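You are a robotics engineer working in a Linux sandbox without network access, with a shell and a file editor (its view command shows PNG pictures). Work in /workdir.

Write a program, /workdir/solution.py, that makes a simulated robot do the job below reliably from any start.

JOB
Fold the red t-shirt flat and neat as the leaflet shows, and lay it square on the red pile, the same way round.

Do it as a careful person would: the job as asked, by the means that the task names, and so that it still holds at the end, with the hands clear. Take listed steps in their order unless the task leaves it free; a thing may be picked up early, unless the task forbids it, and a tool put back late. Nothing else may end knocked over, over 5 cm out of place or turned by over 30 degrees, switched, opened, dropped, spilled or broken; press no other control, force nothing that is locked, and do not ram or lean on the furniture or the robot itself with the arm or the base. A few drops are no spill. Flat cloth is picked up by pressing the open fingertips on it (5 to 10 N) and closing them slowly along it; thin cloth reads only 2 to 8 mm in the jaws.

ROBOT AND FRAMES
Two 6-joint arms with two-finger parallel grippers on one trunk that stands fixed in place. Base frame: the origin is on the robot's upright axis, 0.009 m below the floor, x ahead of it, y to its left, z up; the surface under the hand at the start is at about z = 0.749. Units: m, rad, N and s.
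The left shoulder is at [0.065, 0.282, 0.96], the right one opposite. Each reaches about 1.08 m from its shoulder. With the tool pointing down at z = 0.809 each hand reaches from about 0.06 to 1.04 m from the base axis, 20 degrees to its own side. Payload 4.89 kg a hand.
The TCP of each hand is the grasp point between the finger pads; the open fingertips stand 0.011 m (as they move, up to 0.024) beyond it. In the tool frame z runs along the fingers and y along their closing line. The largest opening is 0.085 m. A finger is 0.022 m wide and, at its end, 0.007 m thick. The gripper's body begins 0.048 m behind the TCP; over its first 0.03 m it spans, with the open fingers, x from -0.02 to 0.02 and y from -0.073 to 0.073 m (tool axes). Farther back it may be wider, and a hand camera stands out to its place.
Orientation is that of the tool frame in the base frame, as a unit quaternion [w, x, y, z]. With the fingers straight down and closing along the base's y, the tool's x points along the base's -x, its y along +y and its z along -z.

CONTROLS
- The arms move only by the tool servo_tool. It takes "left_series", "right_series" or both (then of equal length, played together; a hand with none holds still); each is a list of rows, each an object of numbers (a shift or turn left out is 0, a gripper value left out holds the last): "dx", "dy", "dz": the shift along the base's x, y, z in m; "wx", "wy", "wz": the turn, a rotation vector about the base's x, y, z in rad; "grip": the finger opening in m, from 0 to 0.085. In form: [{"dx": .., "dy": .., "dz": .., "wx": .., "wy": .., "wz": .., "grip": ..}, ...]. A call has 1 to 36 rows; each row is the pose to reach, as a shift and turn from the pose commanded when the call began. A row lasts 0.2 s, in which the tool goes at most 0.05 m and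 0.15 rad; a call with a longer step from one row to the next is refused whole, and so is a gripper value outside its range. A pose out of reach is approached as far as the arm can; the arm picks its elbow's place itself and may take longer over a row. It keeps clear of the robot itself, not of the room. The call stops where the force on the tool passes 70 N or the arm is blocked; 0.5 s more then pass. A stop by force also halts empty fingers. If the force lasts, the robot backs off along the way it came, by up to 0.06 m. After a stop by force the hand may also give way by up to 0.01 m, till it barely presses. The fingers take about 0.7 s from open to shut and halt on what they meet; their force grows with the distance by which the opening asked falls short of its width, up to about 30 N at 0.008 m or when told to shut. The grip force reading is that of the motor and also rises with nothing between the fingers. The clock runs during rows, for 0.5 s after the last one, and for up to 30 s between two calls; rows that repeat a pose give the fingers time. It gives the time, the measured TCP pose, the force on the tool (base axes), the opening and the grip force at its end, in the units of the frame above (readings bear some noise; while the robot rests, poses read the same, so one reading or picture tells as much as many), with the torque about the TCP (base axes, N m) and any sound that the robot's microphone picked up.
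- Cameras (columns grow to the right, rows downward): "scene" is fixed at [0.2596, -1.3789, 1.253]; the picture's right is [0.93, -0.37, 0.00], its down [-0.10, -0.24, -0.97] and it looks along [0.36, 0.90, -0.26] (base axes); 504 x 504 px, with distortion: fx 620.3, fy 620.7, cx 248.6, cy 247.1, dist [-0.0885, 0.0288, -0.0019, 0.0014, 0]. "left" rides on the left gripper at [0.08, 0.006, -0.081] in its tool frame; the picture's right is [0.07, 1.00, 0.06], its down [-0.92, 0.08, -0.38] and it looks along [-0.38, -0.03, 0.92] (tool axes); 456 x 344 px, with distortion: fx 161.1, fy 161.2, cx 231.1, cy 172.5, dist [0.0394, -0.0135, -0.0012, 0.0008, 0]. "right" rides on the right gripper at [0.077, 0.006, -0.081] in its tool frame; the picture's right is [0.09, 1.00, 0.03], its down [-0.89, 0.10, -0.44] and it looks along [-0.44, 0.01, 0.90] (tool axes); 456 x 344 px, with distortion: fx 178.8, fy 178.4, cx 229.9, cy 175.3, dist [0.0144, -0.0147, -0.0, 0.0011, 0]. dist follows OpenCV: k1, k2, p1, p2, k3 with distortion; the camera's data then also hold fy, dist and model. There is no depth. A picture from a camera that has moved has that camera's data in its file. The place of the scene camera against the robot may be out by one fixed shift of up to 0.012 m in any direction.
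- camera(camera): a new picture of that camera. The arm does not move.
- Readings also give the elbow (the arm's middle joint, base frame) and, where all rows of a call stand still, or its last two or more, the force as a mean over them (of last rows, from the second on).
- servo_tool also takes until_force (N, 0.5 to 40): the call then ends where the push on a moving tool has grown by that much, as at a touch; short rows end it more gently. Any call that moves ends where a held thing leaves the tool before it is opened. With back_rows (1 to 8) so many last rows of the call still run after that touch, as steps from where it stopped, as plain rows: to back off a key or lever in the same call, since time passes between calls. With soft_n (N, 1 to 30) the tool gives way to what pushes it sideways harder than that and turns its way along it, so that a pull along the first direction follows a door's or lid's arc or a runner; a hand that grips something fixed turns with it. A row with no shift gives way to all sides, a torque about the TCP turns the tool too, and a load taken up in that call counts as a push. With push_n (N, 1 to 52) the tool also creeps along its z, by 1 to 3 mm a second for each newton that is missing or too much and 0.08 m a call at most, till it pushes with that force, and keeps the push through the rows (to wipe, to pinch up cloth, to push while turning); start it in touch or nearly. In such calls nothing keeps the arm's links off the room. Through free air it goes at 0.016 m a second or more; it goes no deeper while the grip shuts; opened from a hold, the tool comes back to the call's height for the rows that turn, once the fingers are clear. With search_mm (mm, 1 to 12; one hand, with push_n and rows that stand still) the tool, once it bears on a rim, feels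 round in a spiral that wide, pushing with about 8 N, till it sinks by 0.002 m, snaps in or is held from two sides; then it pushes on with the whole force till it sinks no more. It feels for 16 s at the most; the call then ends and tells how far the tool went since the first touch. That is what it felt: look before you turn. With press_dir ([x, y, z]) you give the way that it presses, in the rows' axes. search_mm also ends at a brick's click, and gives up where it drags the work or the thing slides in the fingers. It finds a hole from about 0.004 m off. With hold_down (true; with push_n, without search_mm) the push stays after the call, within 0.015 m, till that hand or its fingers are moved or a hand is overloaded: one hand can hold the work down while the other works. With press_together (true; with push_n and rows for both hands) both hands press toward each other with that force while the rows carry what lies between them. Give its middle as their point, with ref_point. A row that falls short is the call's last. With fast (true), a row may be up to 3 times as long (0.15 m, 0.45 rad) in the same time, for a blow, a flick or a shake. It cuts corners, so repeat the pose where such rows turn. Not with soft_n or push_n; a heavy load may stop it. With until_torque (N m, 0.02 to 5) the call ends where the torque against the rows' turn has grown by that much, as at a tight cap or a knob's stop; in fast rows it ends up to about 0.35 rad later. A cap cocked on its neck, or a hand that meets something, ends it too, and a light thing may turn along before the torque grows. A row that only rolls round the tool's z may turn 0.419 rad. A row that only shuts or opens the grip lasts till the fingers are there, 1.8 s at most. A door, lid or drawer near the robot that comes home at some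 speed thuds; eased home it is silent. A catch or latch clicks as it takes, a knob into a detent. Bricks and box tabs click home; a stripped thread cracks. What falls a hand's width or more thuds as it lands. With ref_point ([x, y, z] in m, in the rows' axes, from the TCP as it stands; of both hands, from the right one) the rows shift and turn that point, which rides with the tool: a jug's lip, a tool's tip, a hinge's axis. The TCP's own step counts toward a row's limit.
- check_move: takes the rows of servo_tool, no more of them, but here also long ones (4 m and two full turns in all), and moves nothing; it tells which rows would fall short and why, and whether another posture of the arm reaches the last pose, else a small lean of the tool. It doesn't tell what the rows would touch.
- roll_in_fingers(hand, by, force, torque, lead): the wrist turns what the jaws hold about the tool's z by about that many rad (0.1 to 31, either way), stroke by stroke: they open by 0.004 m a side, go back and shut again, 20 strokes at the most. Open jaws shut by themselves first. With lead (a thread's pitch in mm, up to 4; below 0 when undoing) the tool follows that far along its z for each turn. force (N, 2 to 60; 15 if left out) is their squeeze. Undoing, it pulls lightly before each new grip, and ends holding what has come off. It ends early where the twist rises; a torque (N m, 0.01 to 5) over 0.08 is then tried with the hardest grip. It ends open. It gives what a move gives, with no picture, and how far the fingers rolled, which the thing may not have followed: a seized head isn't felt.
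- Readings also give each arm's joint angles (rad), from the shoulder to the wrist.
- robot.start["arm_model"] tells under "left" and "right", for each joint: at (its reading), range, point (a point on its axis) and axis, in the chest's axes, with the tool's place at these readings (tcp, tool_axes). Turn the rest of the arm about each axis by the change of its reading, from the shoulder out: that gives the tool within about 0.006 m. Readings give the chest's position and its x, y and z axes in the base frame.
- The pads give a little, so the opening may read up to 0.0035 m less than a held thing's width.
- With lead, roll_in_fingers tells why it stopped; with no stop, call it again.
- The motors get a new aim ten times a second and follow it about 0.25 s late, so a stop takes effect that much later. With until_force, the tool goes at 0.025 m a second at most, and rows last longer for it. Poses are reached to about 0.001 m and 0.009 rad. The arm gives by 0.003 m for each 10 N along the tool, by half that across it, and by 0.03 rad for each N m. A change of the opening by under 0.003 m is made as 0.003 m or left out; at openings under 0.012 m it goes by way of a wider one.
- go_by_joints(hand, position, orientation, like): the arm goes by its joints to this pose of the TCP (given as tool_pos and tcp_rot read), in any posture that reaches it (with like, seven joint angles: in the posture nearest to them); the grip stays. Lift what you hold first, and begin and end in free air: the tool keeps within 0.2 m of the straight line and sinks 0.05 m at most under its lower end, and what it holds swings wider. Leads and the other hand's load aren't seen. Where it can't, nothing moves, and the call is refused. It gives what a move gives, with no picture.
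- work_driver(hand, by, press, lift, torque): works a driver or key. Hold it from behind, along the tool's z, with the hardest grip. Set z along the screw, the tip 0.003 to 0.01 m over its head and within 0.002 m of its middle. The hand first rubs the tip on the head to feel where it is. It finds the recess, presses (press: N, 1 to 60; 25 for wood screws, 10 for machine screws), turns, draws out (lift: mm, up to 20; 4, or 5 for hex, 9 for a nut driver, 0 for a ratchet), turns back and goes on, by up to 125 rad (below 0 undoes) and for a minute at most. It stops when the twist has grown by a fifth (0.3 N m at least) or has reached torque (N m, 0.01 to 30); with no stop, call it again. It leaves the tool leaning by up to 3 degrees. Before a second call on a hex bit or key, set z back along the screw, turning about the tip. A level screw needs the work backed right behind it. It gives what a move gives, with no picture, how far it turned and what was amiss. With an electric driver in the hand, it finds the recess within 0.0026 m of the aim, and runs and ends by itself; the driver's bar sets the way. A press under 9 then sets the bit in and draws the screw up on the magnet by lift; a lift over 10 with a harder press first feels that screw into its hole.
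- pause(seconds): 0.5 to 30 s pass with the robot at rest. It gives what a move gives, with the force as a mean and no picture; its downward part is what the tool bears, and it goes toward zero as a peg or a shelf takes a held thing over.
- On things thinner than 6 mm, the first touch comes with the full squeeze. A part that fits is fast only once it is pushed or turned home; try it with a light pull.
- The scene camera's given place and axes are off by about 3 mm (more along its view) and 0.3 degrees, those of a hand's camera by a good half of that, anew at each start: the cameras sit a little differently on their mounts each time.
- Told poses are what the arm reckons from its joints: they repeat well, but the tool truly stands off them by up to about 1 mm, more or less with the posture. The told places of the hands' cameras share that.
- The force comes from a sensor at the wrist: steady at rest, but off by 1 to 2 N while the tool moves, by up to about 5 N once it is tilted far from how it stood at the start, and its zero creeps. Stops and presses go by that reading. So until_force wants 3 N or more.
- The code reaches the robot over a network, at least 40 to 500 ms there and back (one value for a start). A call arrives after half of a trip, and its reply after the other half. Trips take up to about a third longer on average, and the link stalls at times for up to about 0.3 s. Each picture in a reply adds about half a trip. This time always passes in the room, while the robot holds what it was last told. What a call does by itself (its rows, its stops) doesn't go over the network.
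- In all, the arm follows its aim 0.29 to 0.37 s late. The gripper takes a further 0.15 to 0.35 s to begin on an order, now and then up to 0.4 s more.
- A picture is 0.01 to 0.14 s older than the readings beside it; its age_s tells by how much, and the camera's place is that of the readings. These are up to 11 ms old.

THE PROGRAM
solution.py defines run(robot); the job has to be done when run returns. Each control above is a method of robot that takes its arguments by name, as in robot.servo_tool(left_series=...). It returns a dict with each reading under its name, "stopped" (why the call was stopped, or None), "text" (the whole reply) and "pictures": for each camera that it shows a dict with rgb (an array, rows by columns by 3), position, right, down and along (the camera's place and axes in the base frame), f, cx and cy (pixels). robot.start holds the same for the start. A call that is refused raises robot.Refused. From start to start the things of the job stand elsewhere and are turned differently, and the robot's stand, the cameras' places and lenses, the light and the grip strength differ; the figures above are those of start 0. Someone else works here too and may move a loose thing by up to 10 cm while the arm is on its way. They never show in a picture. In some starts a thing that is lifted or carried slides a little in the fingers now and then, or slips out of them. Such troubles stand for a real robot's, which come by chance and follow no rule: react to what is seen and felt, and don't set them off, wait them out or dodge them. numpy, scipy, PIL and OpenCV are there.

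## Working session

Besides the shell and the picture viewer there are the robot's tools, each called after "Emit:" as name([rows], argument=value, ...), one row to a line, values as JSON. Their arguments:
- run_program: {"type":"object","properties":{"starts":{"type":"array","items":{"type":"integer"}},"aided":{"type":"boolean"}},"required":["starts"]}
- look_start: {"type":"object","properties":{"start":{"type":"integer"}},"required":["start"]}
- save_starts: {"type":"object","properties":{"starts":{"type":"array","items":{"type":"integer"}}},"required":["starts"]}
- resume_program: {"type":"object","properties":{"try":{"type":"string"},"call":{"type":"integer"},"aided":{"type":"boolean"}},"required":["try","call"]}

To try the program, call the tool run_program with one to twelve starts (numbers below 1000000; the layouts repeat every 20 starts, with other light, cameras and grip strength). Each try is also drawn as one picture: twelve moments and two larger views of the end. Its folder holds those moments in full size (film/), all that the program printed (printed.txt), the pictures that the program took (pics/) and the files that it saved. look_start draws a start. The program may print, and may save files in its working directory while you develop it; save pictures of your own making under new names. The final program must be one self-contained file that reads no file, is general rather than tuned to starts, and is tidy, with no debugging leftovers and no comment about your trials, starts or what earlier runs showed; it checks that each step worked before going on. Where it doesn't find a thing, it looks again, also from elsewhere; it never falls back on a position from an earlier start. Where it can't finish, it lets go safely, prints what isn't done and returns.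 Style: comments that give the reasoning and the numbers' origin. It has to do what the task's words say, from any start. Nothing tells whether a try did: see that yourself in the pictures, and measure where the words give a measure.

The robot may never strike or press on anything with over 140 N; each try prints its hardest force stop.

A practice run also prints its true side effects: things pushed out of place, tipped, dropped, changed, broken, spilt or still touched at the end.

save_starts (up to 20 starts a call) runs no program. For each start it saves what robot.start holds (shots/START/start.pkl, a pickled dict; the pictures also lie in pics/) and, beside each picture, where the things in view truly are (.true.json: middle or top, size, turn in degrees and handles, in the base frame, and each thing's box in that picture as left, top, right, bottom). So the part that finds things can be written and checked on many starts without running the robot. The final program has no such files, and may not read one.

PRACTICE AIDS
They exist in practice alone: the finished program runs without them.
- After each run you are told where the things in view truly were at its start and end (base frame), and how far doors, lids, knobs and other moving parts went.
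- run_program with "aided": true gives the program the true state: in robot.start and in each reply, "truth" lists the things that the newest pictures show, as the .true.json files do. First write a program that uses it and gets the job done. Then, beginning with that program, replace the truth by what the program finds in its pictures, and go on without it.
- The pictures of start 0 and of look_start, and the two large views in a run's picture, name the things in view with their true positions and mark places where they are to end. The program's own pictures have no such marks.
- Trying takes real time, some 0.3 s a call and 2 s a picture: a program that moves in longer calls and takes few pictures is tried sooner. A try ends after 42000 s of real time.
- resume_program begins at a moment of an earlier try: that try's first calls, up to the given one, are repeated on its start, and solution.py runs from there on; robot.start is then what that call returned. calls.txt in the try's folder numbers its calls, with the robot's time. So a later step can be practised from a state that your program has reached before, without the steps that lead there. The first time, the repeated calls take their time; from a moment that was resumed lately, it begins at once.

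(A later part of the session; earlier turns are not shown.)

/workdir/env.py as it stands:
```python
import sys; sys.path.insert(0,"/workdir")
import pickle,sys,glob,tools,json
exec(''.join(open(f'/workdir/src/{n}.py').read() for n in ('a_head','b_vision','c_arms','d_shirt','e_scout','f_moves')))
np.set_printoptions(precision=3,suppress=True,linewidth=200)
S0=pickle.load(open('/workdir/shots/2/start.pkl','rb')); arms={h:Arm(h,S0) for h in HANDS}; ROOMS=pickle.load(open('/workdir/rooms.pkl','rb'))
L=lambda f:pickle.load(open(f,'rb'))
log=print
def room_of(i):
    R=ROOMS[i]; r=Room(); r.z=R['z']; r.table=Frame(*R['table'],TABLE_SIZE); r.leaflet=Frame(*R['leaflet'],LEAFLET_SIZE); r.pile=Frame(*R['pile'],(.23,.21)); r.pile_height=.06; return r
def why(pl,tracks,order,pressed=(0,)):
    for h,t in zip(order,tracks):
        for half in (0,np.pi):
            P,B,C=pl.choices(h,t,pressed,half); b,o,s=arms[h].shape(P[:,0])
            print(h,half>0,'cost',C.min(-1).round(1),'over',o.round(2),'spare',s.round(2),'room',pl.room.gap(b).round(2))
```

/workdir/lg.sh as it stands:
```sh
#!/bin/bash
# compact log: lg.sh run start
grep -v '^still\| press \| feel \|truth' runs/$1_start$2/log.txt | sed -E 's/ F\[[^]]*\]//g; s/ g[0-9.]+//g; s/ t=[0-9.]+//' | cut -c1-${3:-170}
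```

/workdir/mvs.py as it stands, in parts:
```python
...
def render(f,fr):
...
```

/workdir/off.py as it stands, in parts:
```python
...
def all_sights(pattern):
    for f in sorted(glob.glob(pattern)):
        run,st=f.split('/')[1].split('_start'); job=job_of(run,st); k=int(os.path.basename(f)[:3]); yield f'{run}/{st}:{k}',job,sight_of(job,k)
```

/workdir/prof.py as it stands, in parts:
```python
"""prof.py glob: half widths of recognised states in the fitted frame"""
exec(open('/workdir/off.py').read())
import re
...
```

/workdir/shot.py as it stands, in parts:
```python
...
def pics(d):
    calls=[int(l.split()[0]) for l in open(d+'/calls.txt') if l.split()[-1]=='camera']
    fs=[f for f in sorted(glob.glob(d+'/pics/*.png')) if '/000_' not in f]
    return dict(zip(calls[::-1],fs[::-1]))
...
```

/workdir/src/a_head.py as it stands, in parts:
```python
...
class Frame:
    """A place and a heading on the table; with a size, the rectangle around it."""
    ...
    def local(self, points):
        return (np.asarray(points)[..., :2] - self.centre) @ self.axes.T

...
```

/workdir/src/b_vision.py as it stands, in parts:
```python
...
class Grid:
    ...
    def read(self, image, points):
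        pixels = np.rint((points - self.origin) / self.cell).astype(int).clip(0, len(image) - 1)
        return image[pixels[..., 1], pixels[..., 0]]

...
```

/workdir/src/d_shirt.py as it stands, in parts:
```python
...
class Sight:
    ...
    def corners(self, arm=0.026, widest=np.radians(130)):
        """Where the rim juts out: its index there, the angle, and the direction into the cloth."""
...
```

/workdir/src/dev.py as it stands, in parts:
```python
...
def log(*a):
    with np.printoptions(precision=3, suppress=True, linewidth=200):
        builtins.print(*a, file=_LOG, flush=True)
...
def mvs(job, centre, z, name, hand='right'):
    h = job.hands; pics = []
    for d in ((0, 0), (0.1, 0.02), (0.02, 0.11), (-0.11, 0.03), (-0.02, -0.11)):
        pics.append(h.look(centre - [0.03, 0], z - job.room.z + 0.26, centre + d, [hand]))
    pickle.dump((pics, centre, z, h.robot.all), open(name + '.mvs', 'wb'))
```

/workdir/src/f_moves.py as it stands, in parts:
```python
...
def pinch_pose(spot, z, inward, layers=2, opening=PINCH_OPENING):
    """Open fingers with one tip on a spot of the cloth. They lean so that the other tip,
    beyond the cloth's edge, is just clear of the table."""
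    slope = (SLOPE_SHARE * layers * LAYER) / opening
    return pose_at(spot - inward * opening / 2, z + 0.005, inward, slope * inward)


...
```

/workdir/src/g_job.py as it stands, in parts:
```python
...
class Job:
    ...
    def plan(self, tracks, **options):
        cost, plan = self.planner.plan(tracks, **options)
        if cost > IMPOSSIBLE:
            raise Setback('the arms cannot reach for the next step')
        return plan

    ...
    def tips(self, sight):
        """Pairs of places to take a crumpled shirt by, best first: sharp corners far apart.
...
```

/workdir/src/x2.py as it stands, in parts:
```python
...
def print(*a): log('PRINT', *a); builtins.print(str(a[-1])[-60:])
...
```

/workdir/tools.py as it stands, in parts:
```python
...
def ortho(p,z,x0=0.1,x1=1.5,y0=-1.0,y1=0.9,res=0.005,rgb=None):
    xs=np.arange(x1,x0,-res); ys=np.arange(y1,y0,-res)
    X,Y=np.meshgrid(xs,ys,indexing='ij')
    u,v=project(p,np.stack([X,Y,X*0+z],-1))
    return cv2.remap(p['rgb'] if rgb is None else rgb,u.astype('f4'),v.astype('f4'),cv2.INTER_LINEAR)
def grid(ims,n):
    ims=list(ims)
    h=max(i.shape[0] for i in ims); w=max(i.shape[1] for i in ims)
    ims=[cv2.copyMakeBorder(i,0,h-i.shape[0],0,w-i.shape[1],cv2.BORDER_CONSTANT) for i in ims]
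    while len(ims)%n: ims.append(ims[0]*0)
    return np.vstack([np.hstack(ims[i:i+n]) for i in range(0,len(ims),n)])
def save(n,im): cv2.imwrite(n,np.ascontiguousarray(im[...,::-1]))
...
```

Emit:
run_program(starts=[200,203,205,208,210,212], aided=true)

```text
start 200: the program ran to its end; ended at 831 s after 263 calls; force stops 0; side effects: none; picture: runs/025_start200/film.png
truly, at the start (base frame, m): red t-shirt middle [0.692, 0.063, 0.768], its own corners (two of the hem, then the upper outer ends) [[0.622, 0.102, 0.74], [0.674, 0.038, 0.743], [0.66, -0.017, 0.739], [0.66, 0.163, 0.739]], the middle of its top edge [0.782, 0.015, 0.748], 18% lying open; folded red t-shirt middle [0.683, -0.454, 0.79], turned -109.0 degrees; folded red t-shirt middle [0.683, -0.46, 0.769], turned -108.0 degrees; folded red t-shirt middle [0.69, -0.453, 0.749], turned -111.0 degrees
truly, at the end (base frame, m): red t-shirt middle [0.68, 0.129, 0.743], its own corners (two of the hem, then the upper outer ends) [[0.853, -0.101, 0.74], [0.524, -0.127, 0.745], [0.54, 0.279, 0.75], [0.842, 0.232, 0.739]], the middle of its top edge [0.671, 0.347, 0.74], 89% lying open
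time

start 203: the program ran to its end; ended at 325 s after 135 calls; force stops 0; side effects: none; picture: runs/025_start203/film.png
truly, at the start (base frame, m): red t-shirt middle [0.663, 0.012, 0.772], its own corners (two of the hem, then the upper outer ends) [[0.59, 0.046, 0.743], [0.646, -0.014, 0.746], [0.635, -0.07, 0.743], [0.624, 0.11, 0.743]], the middle of its top edge [0.755, -0.03, 0.751], 18% lying open; folded red t-shirt middle [0.618, -0.466, 0.794], turned -78.0 degrees
truly, at the end (base frame, m): red t-shirt middle [0.602, -0.471, 0.817], its own corners (two of the hem, then the upper outer ends) [[0.703, -0.417, 0.819], [0.743, -0.543, 0.809], [0.642, -0.434, 0.819], [0.642, -0.503, 0.821]], the middle of its top edge [0.722, -0.436, 0.806], 29% lying open; folded red t-shirt middle [0.618, -0.466, 0.794], turned -78.0 degrees; folded red t-shirt middle [0.624, -0.467, 0.773], turned -77.0 degrees; folded red t-shirt middle [0.629, -0.459, 0.752], turned -80.0 degrees

start 205: the program ran to its end; ended at 292 s after 135 calls; force stops 0; side effects: none; picture: runs/025_start205/film.png
truly, at the start (base frame, m): red t-shirt middle [0.678, 0.024, 0.762], its own corners (two of the hem, then the upper outer ends) [[0.6, 0.046, 0.733], [0.666, -0.004, 0.736], [0.665, -0.061, 0.733], [0.624, 0.114, 0.733]], the middle of its top edge [0.777, -0.002, 0.741], 18% lying open; folded red t-shirt middle [0.621, -0.402, 0.784], turned -122.0 degrees; folded red t-shirt middle [0.62, -0.405, 0.763], turned -121.0 degrees; folded red t-shirt middle [0.628, -0.403, 0.742], turned -123.0 degrees; shirt leaflet middle [0.925, -0.476, 0.864], turned -96.0 degrees
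truly, at the end (base frame, m): red t-shirt middle [0.609, -0.394, 0.807], its own corners (two of the hem, then the upper outer ends) [[0.739, -0.424, 0.802], [0.647, -0.534, 0.815], [0.652, -0.404, 0.814], [0.611, -0.423, 0.799]], the middle of its top edge [0.712, -0.459, 0.8], 29% lying open; folded red t-shirt middle [0.621, -0.402, 0.784], turned -122.0 degrees; folded red t-shirt middle [0.62, -0.405, 0.763], turned -121.0 degrees; folded red t-shirt middle [0.628, -0.403, 0.742], turned -123.0 degrees

start 208: the program ran to its end; ended at 836 s after 246 calls; force stops 0; side effects: none; picture: runs/025_start208/film.png
truly, at the start (base frame, m): red t-shirt middle [0.624, 0.07, 0.761], its own corners (two of the hem, then the upper outer ends) [[0.544, 0.059, 0.732], [0.625, 0.039, 0.735], [0.646, -0.014, 0.732], [0.539, 0.131, 0.732]], the middle of its top edge [0.725, 0.085, 0.74], 18% lying open; folded red t-shirt middle [0.632, -0.452, 0.783], turned -72.0 degrees; folded red t-shirt middle [0.639, -0.453, 0.762], turned -71.0 degrees
truly, at the end (base frame, m): red t-shirt middle [0.62, 0.054, 0.735], its own corners (two of the hem, then the upper outer ends) [[0.921, 0.118, 0.742], [0.678, 0.345, 0.732], [0.396, 0.094, 0.732], [0.721, -0.183, 0.732]], the middle of its top edge [0.462, -0.098, 0.732], 93% lying open
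the shirt is no longer where it was seen
time

start 210: the program ran to its end; ended at 756 s after 263 calls; force stops 0; side effects: none; picture: runs/025_start210/film.png
truly, at the start (base frame, m): red t-shirt middle [0.592, 0.119, 0.774], its own corners (two of the hem, then the upper outer ends) [[0.513, 0.138, 0.746], [0.581, 0.09, 0.748], [0.581, 0.033, 0.745], [0.535, 0.207, 0.745]], the middle of its top edge [0.691, 0.097, 0.754], 18% lying open; folded red t-shirt middle [0.51, -0.225, 0.796], turned -121.0 degrees; folded red t-shirt middle [0.508, -0.229, 0.775], turned -120.0 degrees; folded red t-shirt middle [0.516, -0.226, 0.755], turned -122.0 degrees; shirt leaflet middle [0.82, -0.272, 0.877], turned -92.0 degrees
truly, at the end (base frame, m): red t-shirt middle [0.574, 0.26, 0.748], its own corners (two of the hem, then the upper outer ends) [[0.877, 0.271, 0.746], [0.685, -0.017, 0.75], [0.395, 0.16, 0.745], [0.586, 0.465, 0.745]], the middle of its top edge [0.389, 0.382, 0.746], 95% lying open
time

start 212: the program ran to its end; ended at 879 s after 250 calls; force stops 0; side effects: none; picture: runs/025_start212/film.png
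truly, at the start (base frame, m): red t-shirt middle [0.638, -0.065, 0.776], its own corners (two of the hem, then the upper outer ends) [[0.559, -0.046, 0.748], [0.627, -0.093, 0.75], [0.627, -0.15, 0.747], [0.58, 0.023, 0.747]], the middle of its top edge [0.737, -0.087, 0.755], 18% lying open; shirt leaflet middle [0.797, -0.592, 0.879], turned -89.0 degrees; folded red t-shirt middle [0.46, -0.551, 0.798], turned -99.0 degrees; folded red t-shirt middle [0.461, -0.559, 0.777], turned -98.0 degrees; folded red t-shirt middle [0.467, -0.556, 0.756], turned -100.0 degrees
truly, at the end (base frame, m): red t-shirt middle [0.583, 0.002, 0.754], its own corners (two of the hem, then the upper outer ends) [[0.833, -0.009, 0.753], [0.786, 0.139, 0.747], [0.479, 0.094, 0.747], [0.445, -0.058, 0.78]], the middle of its top edge [0.408, -0.097, 0.748], 72% lying open
ng left the tool; the commanded pose is now the measured one
time
```

```bash
cd /workdir; python3 sights.py 10 0.35 0.0036 'runs/025_start200/pk/*.sight' 'runs/025_start208/pk/*.sight' 'runs/025_start210/pk/*.sight' 'runs/025_start212/pk/*.sight'; for s in 200 208 210 212; do echo $s $(grep '>>\|^fit\|^sight\|PRINT' runs/025_start$s/log.txt | sed -E 's/^sight ([0-9]+).*/|\1/; s/>> (\w+).*/\1/; s/^fit .*\) ([0-9.]+) \[.*/\1/' | cut -c1-50); done
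```

```text
200 |24 shake_out |42 lay_by_hem |59 0.08 0.073 0.072 lay_by_hem |76 0.08 0.071 0.072 lay_by_hem |93 0.069 0.073 0.077 lay_by_hem |110 0.076 0.077 0.076 lay_by_hem |127 0.077 0.078 0.074 lay_by_hem |144 0.073 0.079 0.076 lay_by_hem |161 0.074 0.08 0.078 lay_by_hem |178 0.076 0.076 0.075 lay_by_hem |195 0.076 0.078 0.078 lay_by_hem |212 0.079 0.076 0.075 lay_by_hem |229 0.074 0.08 0.075 lay_by_hem |246 0.073 0.076 0.071 lay_by_hem |263 PRINT Not done time
208 |24 shake_out |42 lay_by_hem shake_out |60 lay_by_hem |77 0.071 0.077 lay_by_hem |94 0.075 0.075 lay_by_hem shake_out |112 lay_by_hem |129 0.151 0.135 0.102 lay_by_hem |146 0.075 0.07 0.075 lay_by_hem shake_out |164 lay_by_hem PRINT Trying again: the shirt is no longer where i put_down |175 shake_out |193 shake_out |211 lay_by_hem shake_out |229 lay_by_hem |246 PRINT Not done time
210 |24 shake_out |42 lay_by_hem |59 0.046 lay_by_hem |76 0.049 lay_by_hem |93 0.055 0.087 0.118 lay_by_hem |110 0.053 lay_by_hem |127 0.048 lay_by_hem |144 0.053 0.092 0.124 lay_by_hem |161 0.052 0.087 0.119 lay_by_hem |178 0.051 0.089 0.093 lay_by_hem |195 0.05 0.091 0.125 lay_by_hem |212 0.051 0.088 0.121 lay_by_hem |229 0.052 0.085 0.093 lay_by_hem |246 0.053 0.087 0.093 lay_by_hem |263 PRINT Not done time
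212 |24 shake_out PRINT Trying again: stopped in row 4 (right hand): put_down |43 shake_out |61 shake_out |79 shake_out |97 lay_by_hem |114 0.108 0.109 lay_by_hem |131 0.069 0.122 lay_by_hem |148 0.069 0.108 lay_by_hem |165 0.071 0.115 lay_by_hem |182 0.075 0.106 lay_by_hem |199 0.074 0.109 lay_by_hem |216 0.076 0.112 lay_by_hem |233 0.078 0.106 lay_by_hem |250 PRINT Not done time
```

View /workdir/v/a.png

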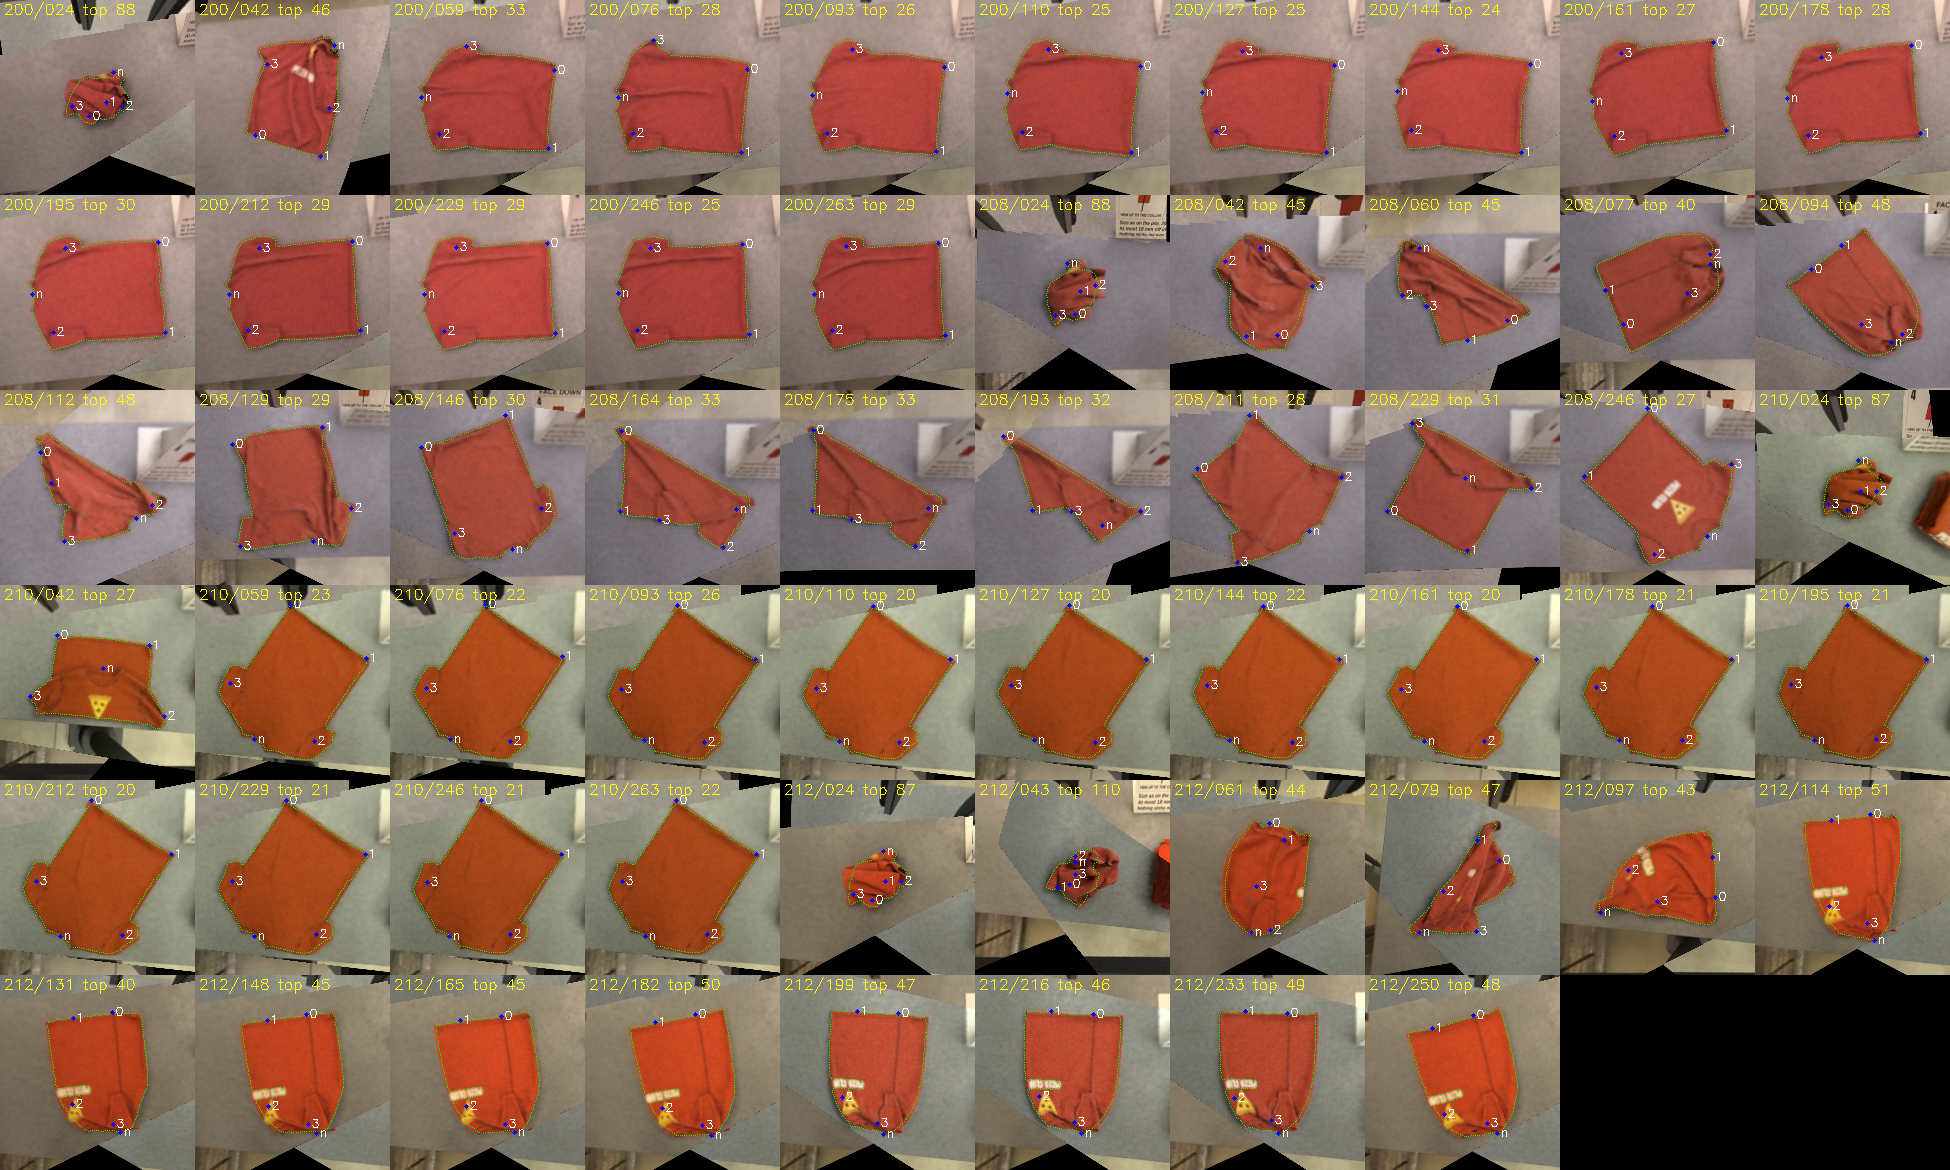

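```bash
cd /workdir && cat > ends.py <<'E'
"""ends.py 'glob of .mvs' : colour + height in the true pile frame"""
import sys; A=sys.argv[1:]; sys.argv=sys.argv[:1]; __name__='x'
exec(open('/workdir/mvs.py').read())
ims=[]
for g in A:
  for f in sorted(glob.glob(g)):
    T=L(f)[3]; p=max((t for t in T if t['name'].startswith('folded')),key=lambda t:t['centre'][2]); fr=Frame(p['centre'][:2],np.radians(p['yaw']+90))
    ims.append(render(f,fr)); t=[t for t in T if t['name']=='red t-shirt'][0]; print('    own',(fr.local(np.array(t['own_corners']+[t['neck']]))*1000).round().astype(int).tolist(),'ztop err',round(1000*(L(f)[2]-p['foot_top_z'][1])))
tools.save('v/a.png',tools.grid(ims,min(len(ims),6)))
E
python3 sights.py 6 0.33 0.0021 'runs/025_start203/pk/*.sight' 'runs/025_start205/pk/*.sight'; cp v/a.png v/b.png; python3 ends.py 'runs/025*/end.mvs'; ./lg.sh 025 212 | sed -n 3,14p;  ./lg.sh 025 203 | tail -8; ./lg.sh 025 205 | tail -8
```

```text
runs/025_start203/end.mvs height pct 5/50/90/99 [18. 28. 34. 37.] 39 [[-117, 92], [-113, -103], [100, -118], [97, 92]]
    own [[93, 30], [106, -101], [30, 26], [16, -41], [108, 8]] ztop err -2
runs/025_start205/end.mvs height pct 5/50/90/99 [12. 27. 34. 40.] 43 [[-123, -97], [96, -110], [111, 99], [-116, 99]]
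    own [[112, 44], [92, -98], [27, 15], [3, -23], [107, 0]] ztop err -3
>> shake_out cpu=7
#30 [214 +3.8] pinch l:[0.572 0.019 0.775] w0.0031 r:[0.719 -0.109 0.778] w0.0019 
#31 [321 +3.2] shake_out l:[0.306 -0.178 1.289] w0.0031 r:[0.565 -0.368 1.288] w0.0029 
#32 [355 +1.6] shake_out l:[0.291 -0.167 1.288] w0.0031 r:[0.581 -0.38 1.289] w0.0 row 4 (right hand): the held thing left the tool; the commanded 
PRINT Trying again: stopped in row 4 (right hand): the held thing left the tool; the commanded pose is now the measured one
>> put_down cpu=13
#35 [456 +6.7] put_down l:[0.504 -0.2 0.85] w0.0031 r:[0.48 -0.45 1.154] w0.0 
#37 [500 +3.0] let_go l:[0.506 -0.2 0.976] w0.03 
sight 43 [ 0.464 -0.178] 0.0237
>> shake_out cpu=14
#49 [646 +2.9] pinch l:[0.446 -0.093 0.776] w0.0036 r:[0.385 -0.183 0.774] w0.0029 
#50 [709 +3.4] shake_out l:[0.374 0.207 1.287] w0.0048 r:[0.333 -0.1 1.29] w0.0031 
fit ((1, -1), True) 0.016 [0.63  0.045] 184.0
>> put_on_pile cpu=41
pile 109 [ 0.616 -0.467] 11.6 [0.228 0.209] 0.06 [([0.618, -0.466, 0.794], 12.0), ([0.624, -0.466, 0.773], 13.0), ([0.629, -0.459, 0.752], 10.0)]
#115 [1430 +2.9] pinch l:[0.598 0.118 0.775] w0.0073 r:[0.613 -0.032 0.773] w0.0067 
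#116 [1468 +2.5] put_on_pile l:[0.432 0.106 1.061] w0.0067 r:[0.449 -0.043 1.062] w0.0064 
#117 [1566 +7.2] put_on_pile l:[0.493 -0.406 0.843] w0.0064 r:[0.526 -0.562 0.845] w0.0064 
#120 [1616 +3.2] let_go l:[0.475 -0.39 0.961] w0.0305 r:[0.512 -0.565 0.968] w0.0305 
pile 133 [ 0.61  -0.474] 14.5 [0.241 0.225] 0.085 [([0.618, -0.466, 0.794], 12.0), ([0.624, -0.467, 0.773], 13.0), ([0.629, -0.459, 0.752], 10.0)]
fit ((1, -1), True) 0.01 [0.634 0.062] 179.7
>> put_on_pile cpu=33
pile 109 [ 0.617 -0.402] -33.7 [0.222 0.21 ] 0.0606 [([0.621, -0.402, 0.784], -32.0), ([0.62, -0.405, 0.763], -31.0), ([0.628, -0.403, 0.742], -33.0)]
#115 [1293 +2.7] pinch l:[0.61 0.137 0.763] w0.0086 r:[0.61 -0.013 0.763] w0.0082 
#116 [1359 +3.3] put_on_pile l:[0.445 0.139 1.051] w0.0082 r:[0.445 -0.012 1.05] w0.007 
#117 [1471 +7.5] put_on_pile l:[0.571 -0.28 0.836] w0.0066 r:[0.491 -0.409 0.836] w0.007 
#120 [1502 +2.5] let_go l:[0.559 -0.272 0.958] w0.03 r:[0.487 -0.406 0.96] w0.0304 
pile 133 [ 0.611 -0.399] -33.9 [0.236 0.23 ] 0.0856 [([0.621, -0.402, 0.784], -32.0), ([0.62, -0.405, 0.763], -31.0), ([0.628, -0.403, 0.742], -33.0)]
```

View /workdir/v/b.png

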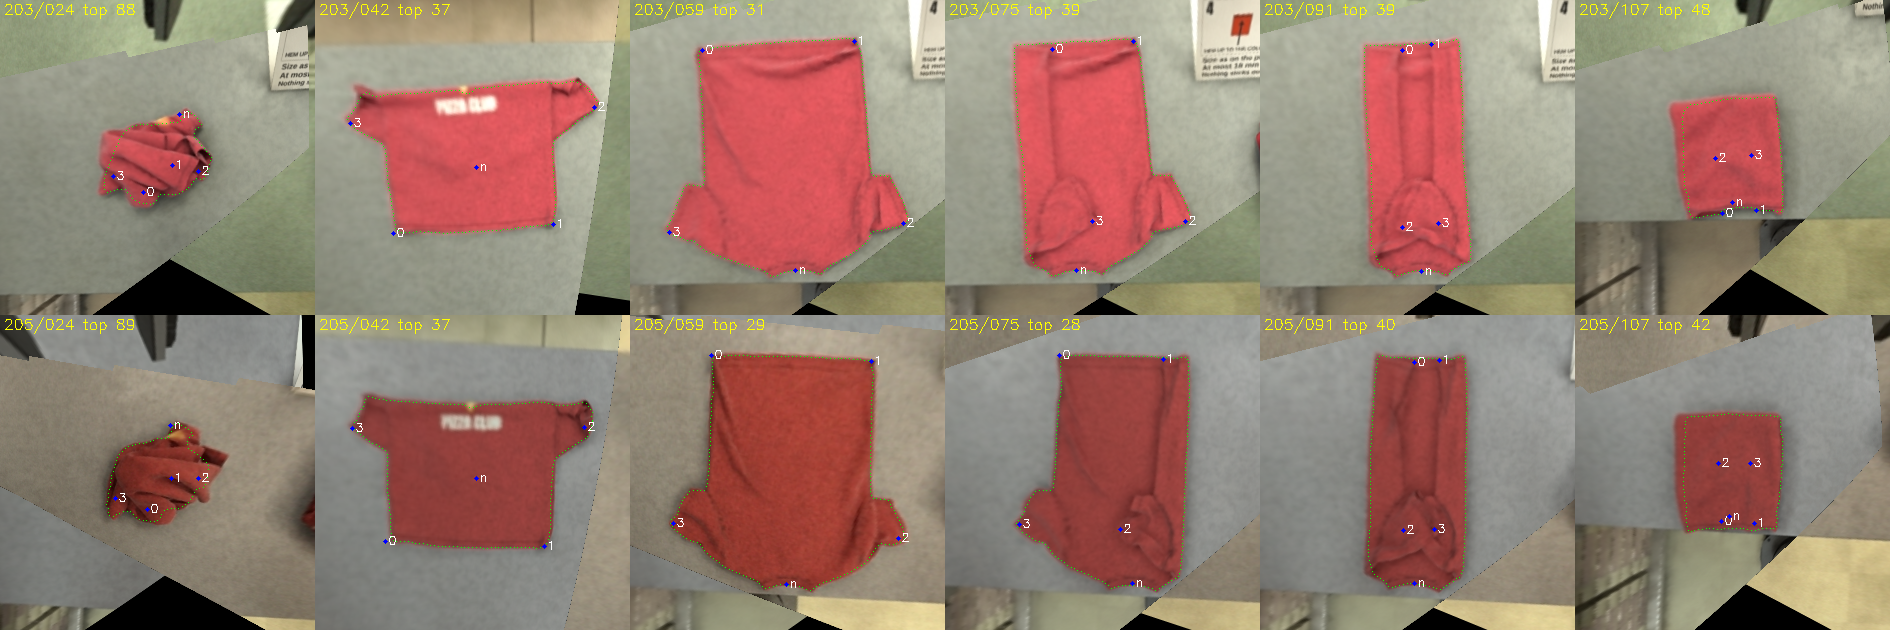

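View /workdir/v/a.png

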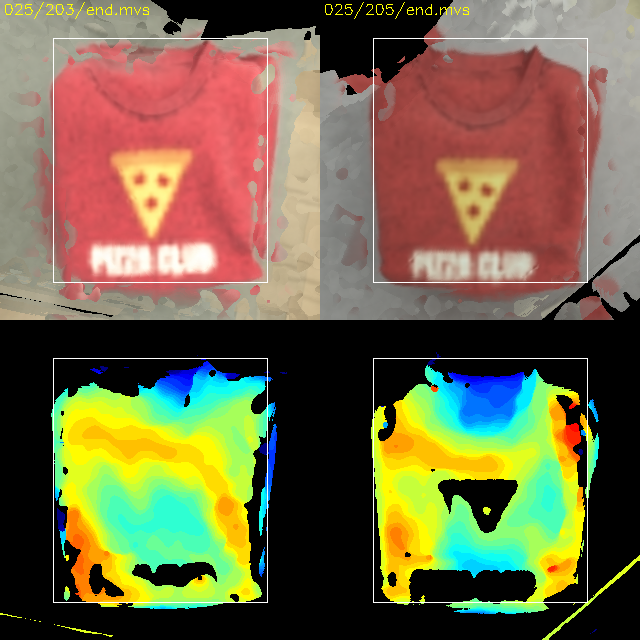

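```bash
cd /workdir && python3 - <<'E'
import re,glob,numpy as np
exec(open('/workdir/src/a_head.py').read())
fr=Frame((.499,-.547),np.radians(-9))
for r in range(16,25):
    print('run',r)
    for l in open(f'runs/0{r}_start122/log.txt'):
        m=re.match(r'#(\d+) +truth (\[\[.*\]\]) (\[.*\]) ',l)
        if m:
            c=np.array(eval(m[2])[:2]+[eval(m[3])]); q=fr.local(c)*1000
            print('  ',m[1],'0/1 rel neck',(q[:2]-q[2]).round().astype(int).tolist(),'dz',((c[:2,2]-c[2,2])*1000).round(),'d01',round(np.linalg.norm(q[0]-q[1])),'neck',q[2].round(),c[2,2])
E
ls runs/020_start122 runs/021_start122 | head -30
```

```text
run 16
   5 0/1 rel neck [[7, 37], [18, -45]] dz [18.  4.] d01 82 neck [-284.  649.] 0.737
   8 0/1 rel neck [[-55, 42], [-22, -89]] dz [19. 24.] d01 135 neck [-208.  668.] 0.798
   9 0/1 rel neck [[-53, 43], [-20, -87]] dz [20. 25.] d01 135 neck [-217.  665.] 0.797
   10 0/1 rel neck [[-51, 43], [-19, -88]] dz [20. 25.] d01 134 neck [-222.  665.] 0.797
   12 0/1 rel neck [[-53, 21], [-43, -102]] dz [19. 19.] d01 123 neck [170.  18.] 0.8
   13 0/1 rel neck [[-54, 24], [-49, -101]] dz [13. 16.] d01 125 neck [199.  16.] 0.803
   14 0/1 rel neck [[-54, 22], [-45, -101]] dz [16. 18.] d01 123 neck [184.  17.] 0.801
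   16 0/1 rel neck [[-24, 45], [-29, -113]] dz [15.  3.] d01 158 neck [126.   7.] 0.799
   21 0/1 rel neck [[-23, 45], [-29, -113]] dz [15.  3.] d01 158 neck [126.   7.] 0.798
run 17
   2 0/1 rel neck [[7, 38], [18, -44]] dz [20.  5.] d01 82 neck [-287.  647.] 0.737
   27 0/1 rel neck [[-21, 55], [-27, -105]] dz [9. 4.] d01 160 neck [124.  10.] 0.799
   32 0/1 rel neck [[-21, 55], [-26, -104]] dz [9. 4.] d01 160 neck [124.  10.] 0.798
   45 0/1 rel neck [[-20, 55], [-26, -104]] dz [10.  4.] d01 159 neck [124.  10.] 0.798
   49 0/1 rel neck [[-20, 55], [-26, -104]] dz [10.  4.] d01 159 neck [124.  10.] 0.798
   53 0/1 rel neck [[-20, 55], [-26, -104]] dz [9. 4.] d01 159 neck [124.  10.] 0.799
run 18
   6 0/1 rel neck [[-32, 51], [-35, -75]] dz [12. 17.] d01 126 neck [42.  9.] 0.811
   7 0/1 rel neck [[-30, 52], [-31, -75]] dz [12. 17.] d01 127 neck [36.  9.] 0.811
   8 0/1 rel neck [[-33, 51], [-35, -74]] dz [12. 17.] d01 126 neck [44.  8.] 0.811
   10 0/1 rel neck [[-31, 63], [-34, -81]] dz [15. 13.] d01 144 neck [125.   2.] 0.798
   15 0/1 rel neck [[-30, 63], [-33, -81]] dz [13. 13.] d01 144 neck [124.   0.] 0.797
run 19
   6 0/1 rel neck [[-25, 36], [-23, -66]] dz [18. 30.] d01 102 neck [26.  3.] 0.808
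   7 0/1 rel neck [[-33, 37], [-35, -64]] dz [18. 30.] d01 102 neck [45. -0.] 0.808
   8 0/1 rel neck [[-32, 36], [-30, -65]] dz [18. 30.] d01 101 neck [36.  1.] 0.808
   10 0/1 rel neck [[-20, 61], [-48, -72]] dz [ 7. 11.] d01 136 neck [126. -12.] 0.796
   15 0/1 rel neck [[-19, 62], [-47, -73]] dz [ 4. 10.] d01 138 neck [127. -13.] 0.795
run 20
   6 0/1 rel neck [[-53, 28], [-44, -68]] dz [16. 23.] d01 96 neck [40.  3.] 0.81
   8 0/1 rel neck [[-29, 47], [-42, -76]] dz [5. 9.] d01 124 neck [123.  -1.] 0.798
   10 0/1 rel neck [[-29, 47], [-42, -76]] dz [5. 9.] d01 124 neck [123.  -1.] 0.798
   13 0/1 rel neck [[-30, 46], [-40, -76]] dz [3. 7.] d01 122 neck [123.  -1.] 0.798
   28 0/1 rel neck [[-21, 53], [-45, -71]] dz [18. 21.] d01 127 neck [132.  -6.] 0.783
run 21
   6 0/1 rel neck [[-35, 46], [-12, -74]] dz [18. 26.] d01 122 neck [-150.    3.] 0.812
   8 0/1 rel neck [[-19, 50], [8, -80]] dz [0. 1.] d01 132 neck [72.  2.] 0.799
   10 0/1 rel neck [[-22, 51], [1, -81]] dz [0. 8.] d01 134 neck [72.  1.] 0.799
   13 0/1 rel neck [[-21, 51], [3, -81]] dz [0. 7.] d01 134 neck [71.  1.] 0.799
run 22
   6 0/1 rel neck [[-39, 47], [-13, -75]] dz [17. 27.] d01 125 neck [-179.    2.] 0.823
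   8 0/1 rel neck [[-61, 54], [-66, -83]] dz [0. 0.] d01 137 neck [109.   2.] 0.799
   10 0/1 rel neck [[-61, 56], [-62, -83]] dz [0. 1.] d01 139 neck [104.   1.] 0.799
   13 0/1 rel neck [[-61, 56], [-62, -83]] dz [0. 1.] d01 139 neck [104.   1.] 0.799
run 23
   6 0/1 rel neck [[-83, 43], [-25, -28]] dz [-20.  37.] d01 91 neck [79. -1.] 0.847
   8 0/1 rel neck [[-48, 69], [-62, -46]] dz [12. 19.] d01 116 neck [119.  14.] 0.798
   11 0/1 rel neck [[-48, 69], [-61, -46]] dz [10. 17.] d01 116 neck [120.  14.] 0.799
run 24
   9 0/1 rel neck [[-25, 49], [-38, -85]] dz [0. 1.] d01 134 neck [56. 24.] 0.799
   24 0/1 rel neck [[-30, 54], [-37, -81]] dz [0. 1.] d01 135 neck [75. 13.] 0.799
runs/020_start122:
calls.txt
end.mvs
film
film.png
log.txt
pat.mvs
pics
pk
printed.txt
solution.py

runs/021_start122:
calls.txt
end.mvs
film
film.png
log.txt
pics
pk
printed.txt
solution.py
```

```bash
cd /workdir && cat > t_tips.py <<'E'
exec(open('/workdir/off.py').read())
ims=[]
for f in sys.argv[1:]:
  for name,job,s in all_sights(f):
    z=job.room.z; c=s.centre; half=max(.17,np.abs(s.rim-c).max()+.02); res=half/155; A=dict(x0=c[0]-half,x1=c[0]+half,y0=c[1]-half,y1=c[1]+half,res=res)
    im=tools.ortho(job.pics[-1],z+.005,**A); px=lambda q:np.stack([(A['y1']-np.array(q)[...,1])/res,(A['x1']-np.array(q)[...,0])/res],-1).round().astype(int)
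    for q in px(s.rim): cv2.circle(im,tuple(q),0,(0,255,0))
    for k,a,inw in s.corners(widest=np.radians(140)): cv2.putText(im,str(round(np.degrees(a))),tuple(px(s.rim[k])),0,.4,(255,255,0))
    for j,pair in enumerate(job.tips(s)[:3]):
        cost=job.planner.plan([[pinch_pose(t[0],z,t[1])] for t in pair])[0]
        cv2.line(im,tuple(px(pair[0][0])),tuple(px(pair[1][0])),((255,255,255),(0,255,255),(0,0,255))[j]); cv2.putText(im,f'{cost:.0f} {pair[0][2]+pair[1][2]-np.linalg.norm(pair[0][0]-pair[1][0]):.3f}',(3,30+14*j),0,.45,((255,255,255),(0,255,255),(0,0,255))[j])
    cv2.putText(im,name,(3,14),0,.5,(255,255,0),1); ims.append(im)
tools.save('v/a.png',tools.grid(ims,6))
E
python3 t_tips.py 'runs/025*/pk/024.sight' 'runs/013*/pk/02?.sight'; for s in 200 208 210; do ./lg.sh 025 $s | sed -n 4,8p; done
```

```text
#30 [182 +3.0] pinch l:[0.651 0.165 0.767] w0.004 r:[0.765 -0.015 0.769] w0.004 
#31 [321 +4.2] shake_out l:[0.379 0.287 1.28] w0.0035 r:[0.413 -0.036 1.28] w0.0048 
#32 [348 +1.2] shake_out l:[0.377 0.287 1.28] w0.0035 r:[0.412 -0.036 1.28] w0.0033 row 3 (right hand): the force on the tool changed by as much as 
#33 [438 +5.0] shake_out l:[0.904 0.331 0.779] w0.0033 r:[0.926 0.03 0.778] w0.0029 
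#36 [474 +3.1] let_go l:[0.897 0.338 0.901] w0.0299 r:[0.916 0.017 0.899] w0.0297 
#30 [223 +3.1] pinch l:[0.716 0.065 0.764] w0.0067 r:[0.534 0.126 0.759] w0.0041 
#31 [363 +3.9] shake_out l:[0.475 0.443 1.272] w0.0072 r:[0.322 0.163 1.274] w0.0043 
#32 [402 +1.7] shake_out l:[0.475 0.444 1.272] w0.0032 r:[0.32 0.161 1.275] w0.0041 row 4 (right hand): the force on the tool changed by as much as 
#33 [492 +5.3] shake_out l:[0.929 0.181 0.773] w0.0032 r:[0.782 -0.083 0.771] w0.0035 
#36 [540 +4.2] let_go l:[0.927 0.181 0.895] w0.0299 r:[0.78 -0.095 0.893] w0.0296 
#30 [182 +2.8] pinch l:[0.527 0.205 0.773] w0.004 r:[0.609 0.041 0.771] w0.0029 
#31 [283 +3.2] shake_out l:[0.882 0.366 1.285] w0.0036 r:[0.852 0.029 1.28] w0.0029 
#32 [361 +3.6] shake_out l:[0.885 0.422 1.286] w0.0036 r:[0.85 -0.028 1.283] w0.0032 row 15 (left hand): the force on the tool changed by as much as 
#33 [454 +5.2] shake_out l:[0.383 0.451 0.783] w0.0036 r:[0.336 0.026 0.783] w0.0029 
#36 [486 +2.5] let_go l:[0.394 0.451 0.906] w0.0296 r:[0.319 0.019 0.904] w0.03 
```

View /workdir/v/a.png

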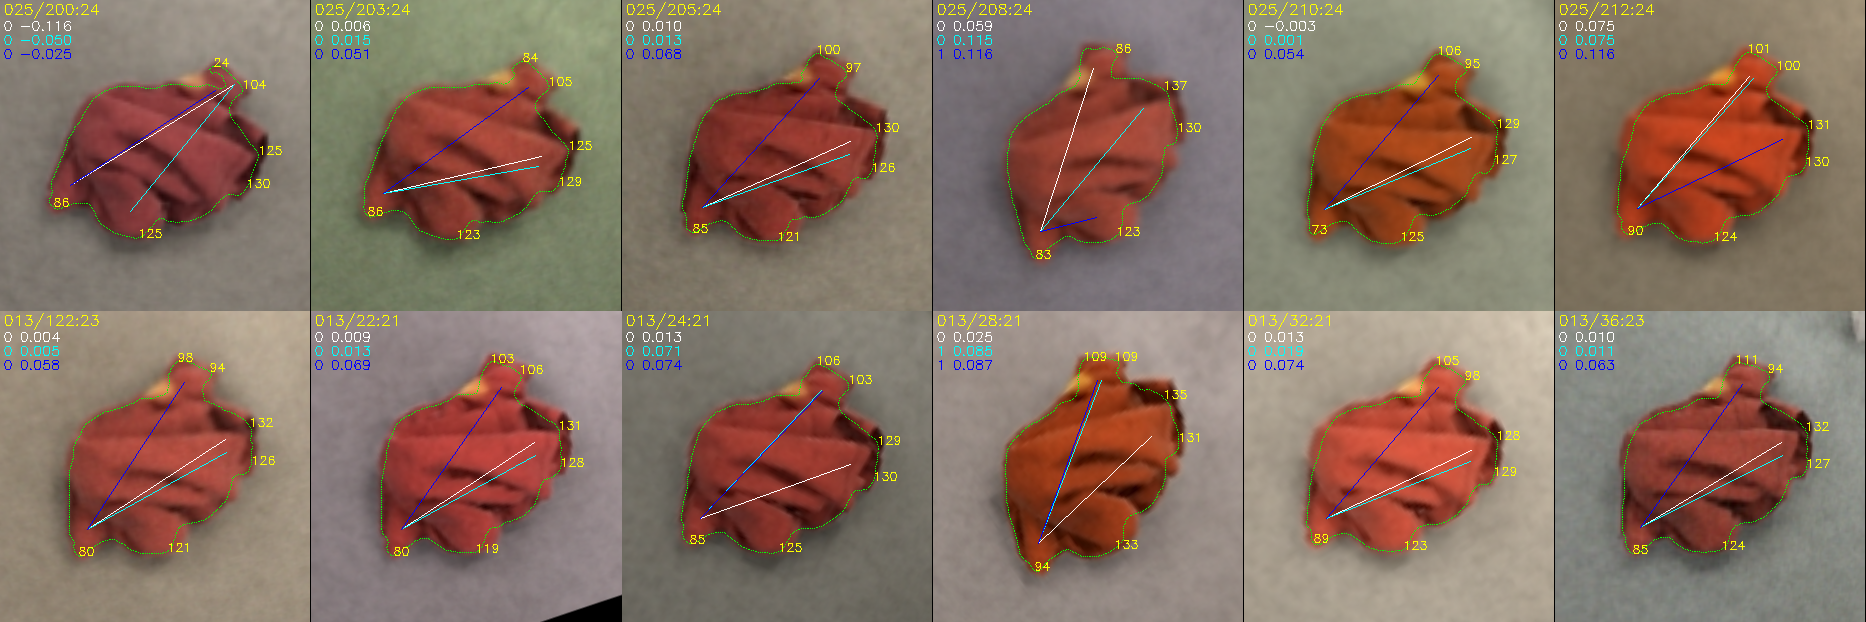

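```bash
cd /workdir && python3 sights.py 3 0.32 0.0011 runs/025_start210/pk/0{42,59}.sight runs/025_start200/pk/059.sight runs/025_start208/pk/{146,246}.sight runs/025_start212/pk/131.sight && python3 - <<'E'
import cv2,numpy as np
a=cv2.imread('/workdir/v/a.png').astype('f4'); g=cv2.GaussianBlur(a,(0,0),1); b=cv2.GaussianBlur(a,(0,0),12); r=(g.sum(-1)+30)/(b.sum(-1)+30)
cv2.imwrite('/workdir/v/a.png',np.clip(a*r[...,None]**3,0,255).astype('u1'))
E
./lg.sh 025 210 | sed -n 10,16p; ./lg.sh 025 203 | sed -n 10,16p
```

```text
>> lay_by_hem cpu=13
#48 [600 +2.8] pinch l:[0.607 0.364 0.77] w0.0036 r:[0.58 0.076 0.77] w0.0032 
#49 [672 +3.2] lay_by_hem l:[0.418 0.547 1.286] w0.0029 r:[0.249 0.301 1.284] w0.0032 
#50 [721 +4.6] lay_by_hem l:[0.848 0.245 0.784] w0.0029 r:[0.671 -0.002 0.783] w0.0032 
#53 [739 +2.7] let_go l:[0.856 0.24 0.908] w0.03 r:[0.672 -0.017 0.905] w0.03 
sight 59 [0.572 0.251] 0.1703
fit ((), False) 0.046 [0.57  0.254] 145.1
>> lay_by_hem cpu=13
#48 [682 +2.9] pinch l:[0.693 0.314 0.768] w0.0028 r:[0.707 0.024 0.768] w0.0028 
#49 [723 +4.0] lay_by_hem l:[0.329 0.177 1.284] w0.0028 r:[0.347 -0.12 1.283] w0.0028 
#50 [768 +5.4] lay_by_hem l:[0.853 0.209 0.782] w0.0028 r:[0.863 -0.088 0.781] w0.0028 
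#53 [796 +3.3] let_go l:[0.863 0.21 0.905] w0.0297 r:[0.863 -0.087 0.907] w0.0297 
sight 59 [0.638 0.046] 0.1763
fit ((), False) 0.018 [0.637 0.044] 183.5
```

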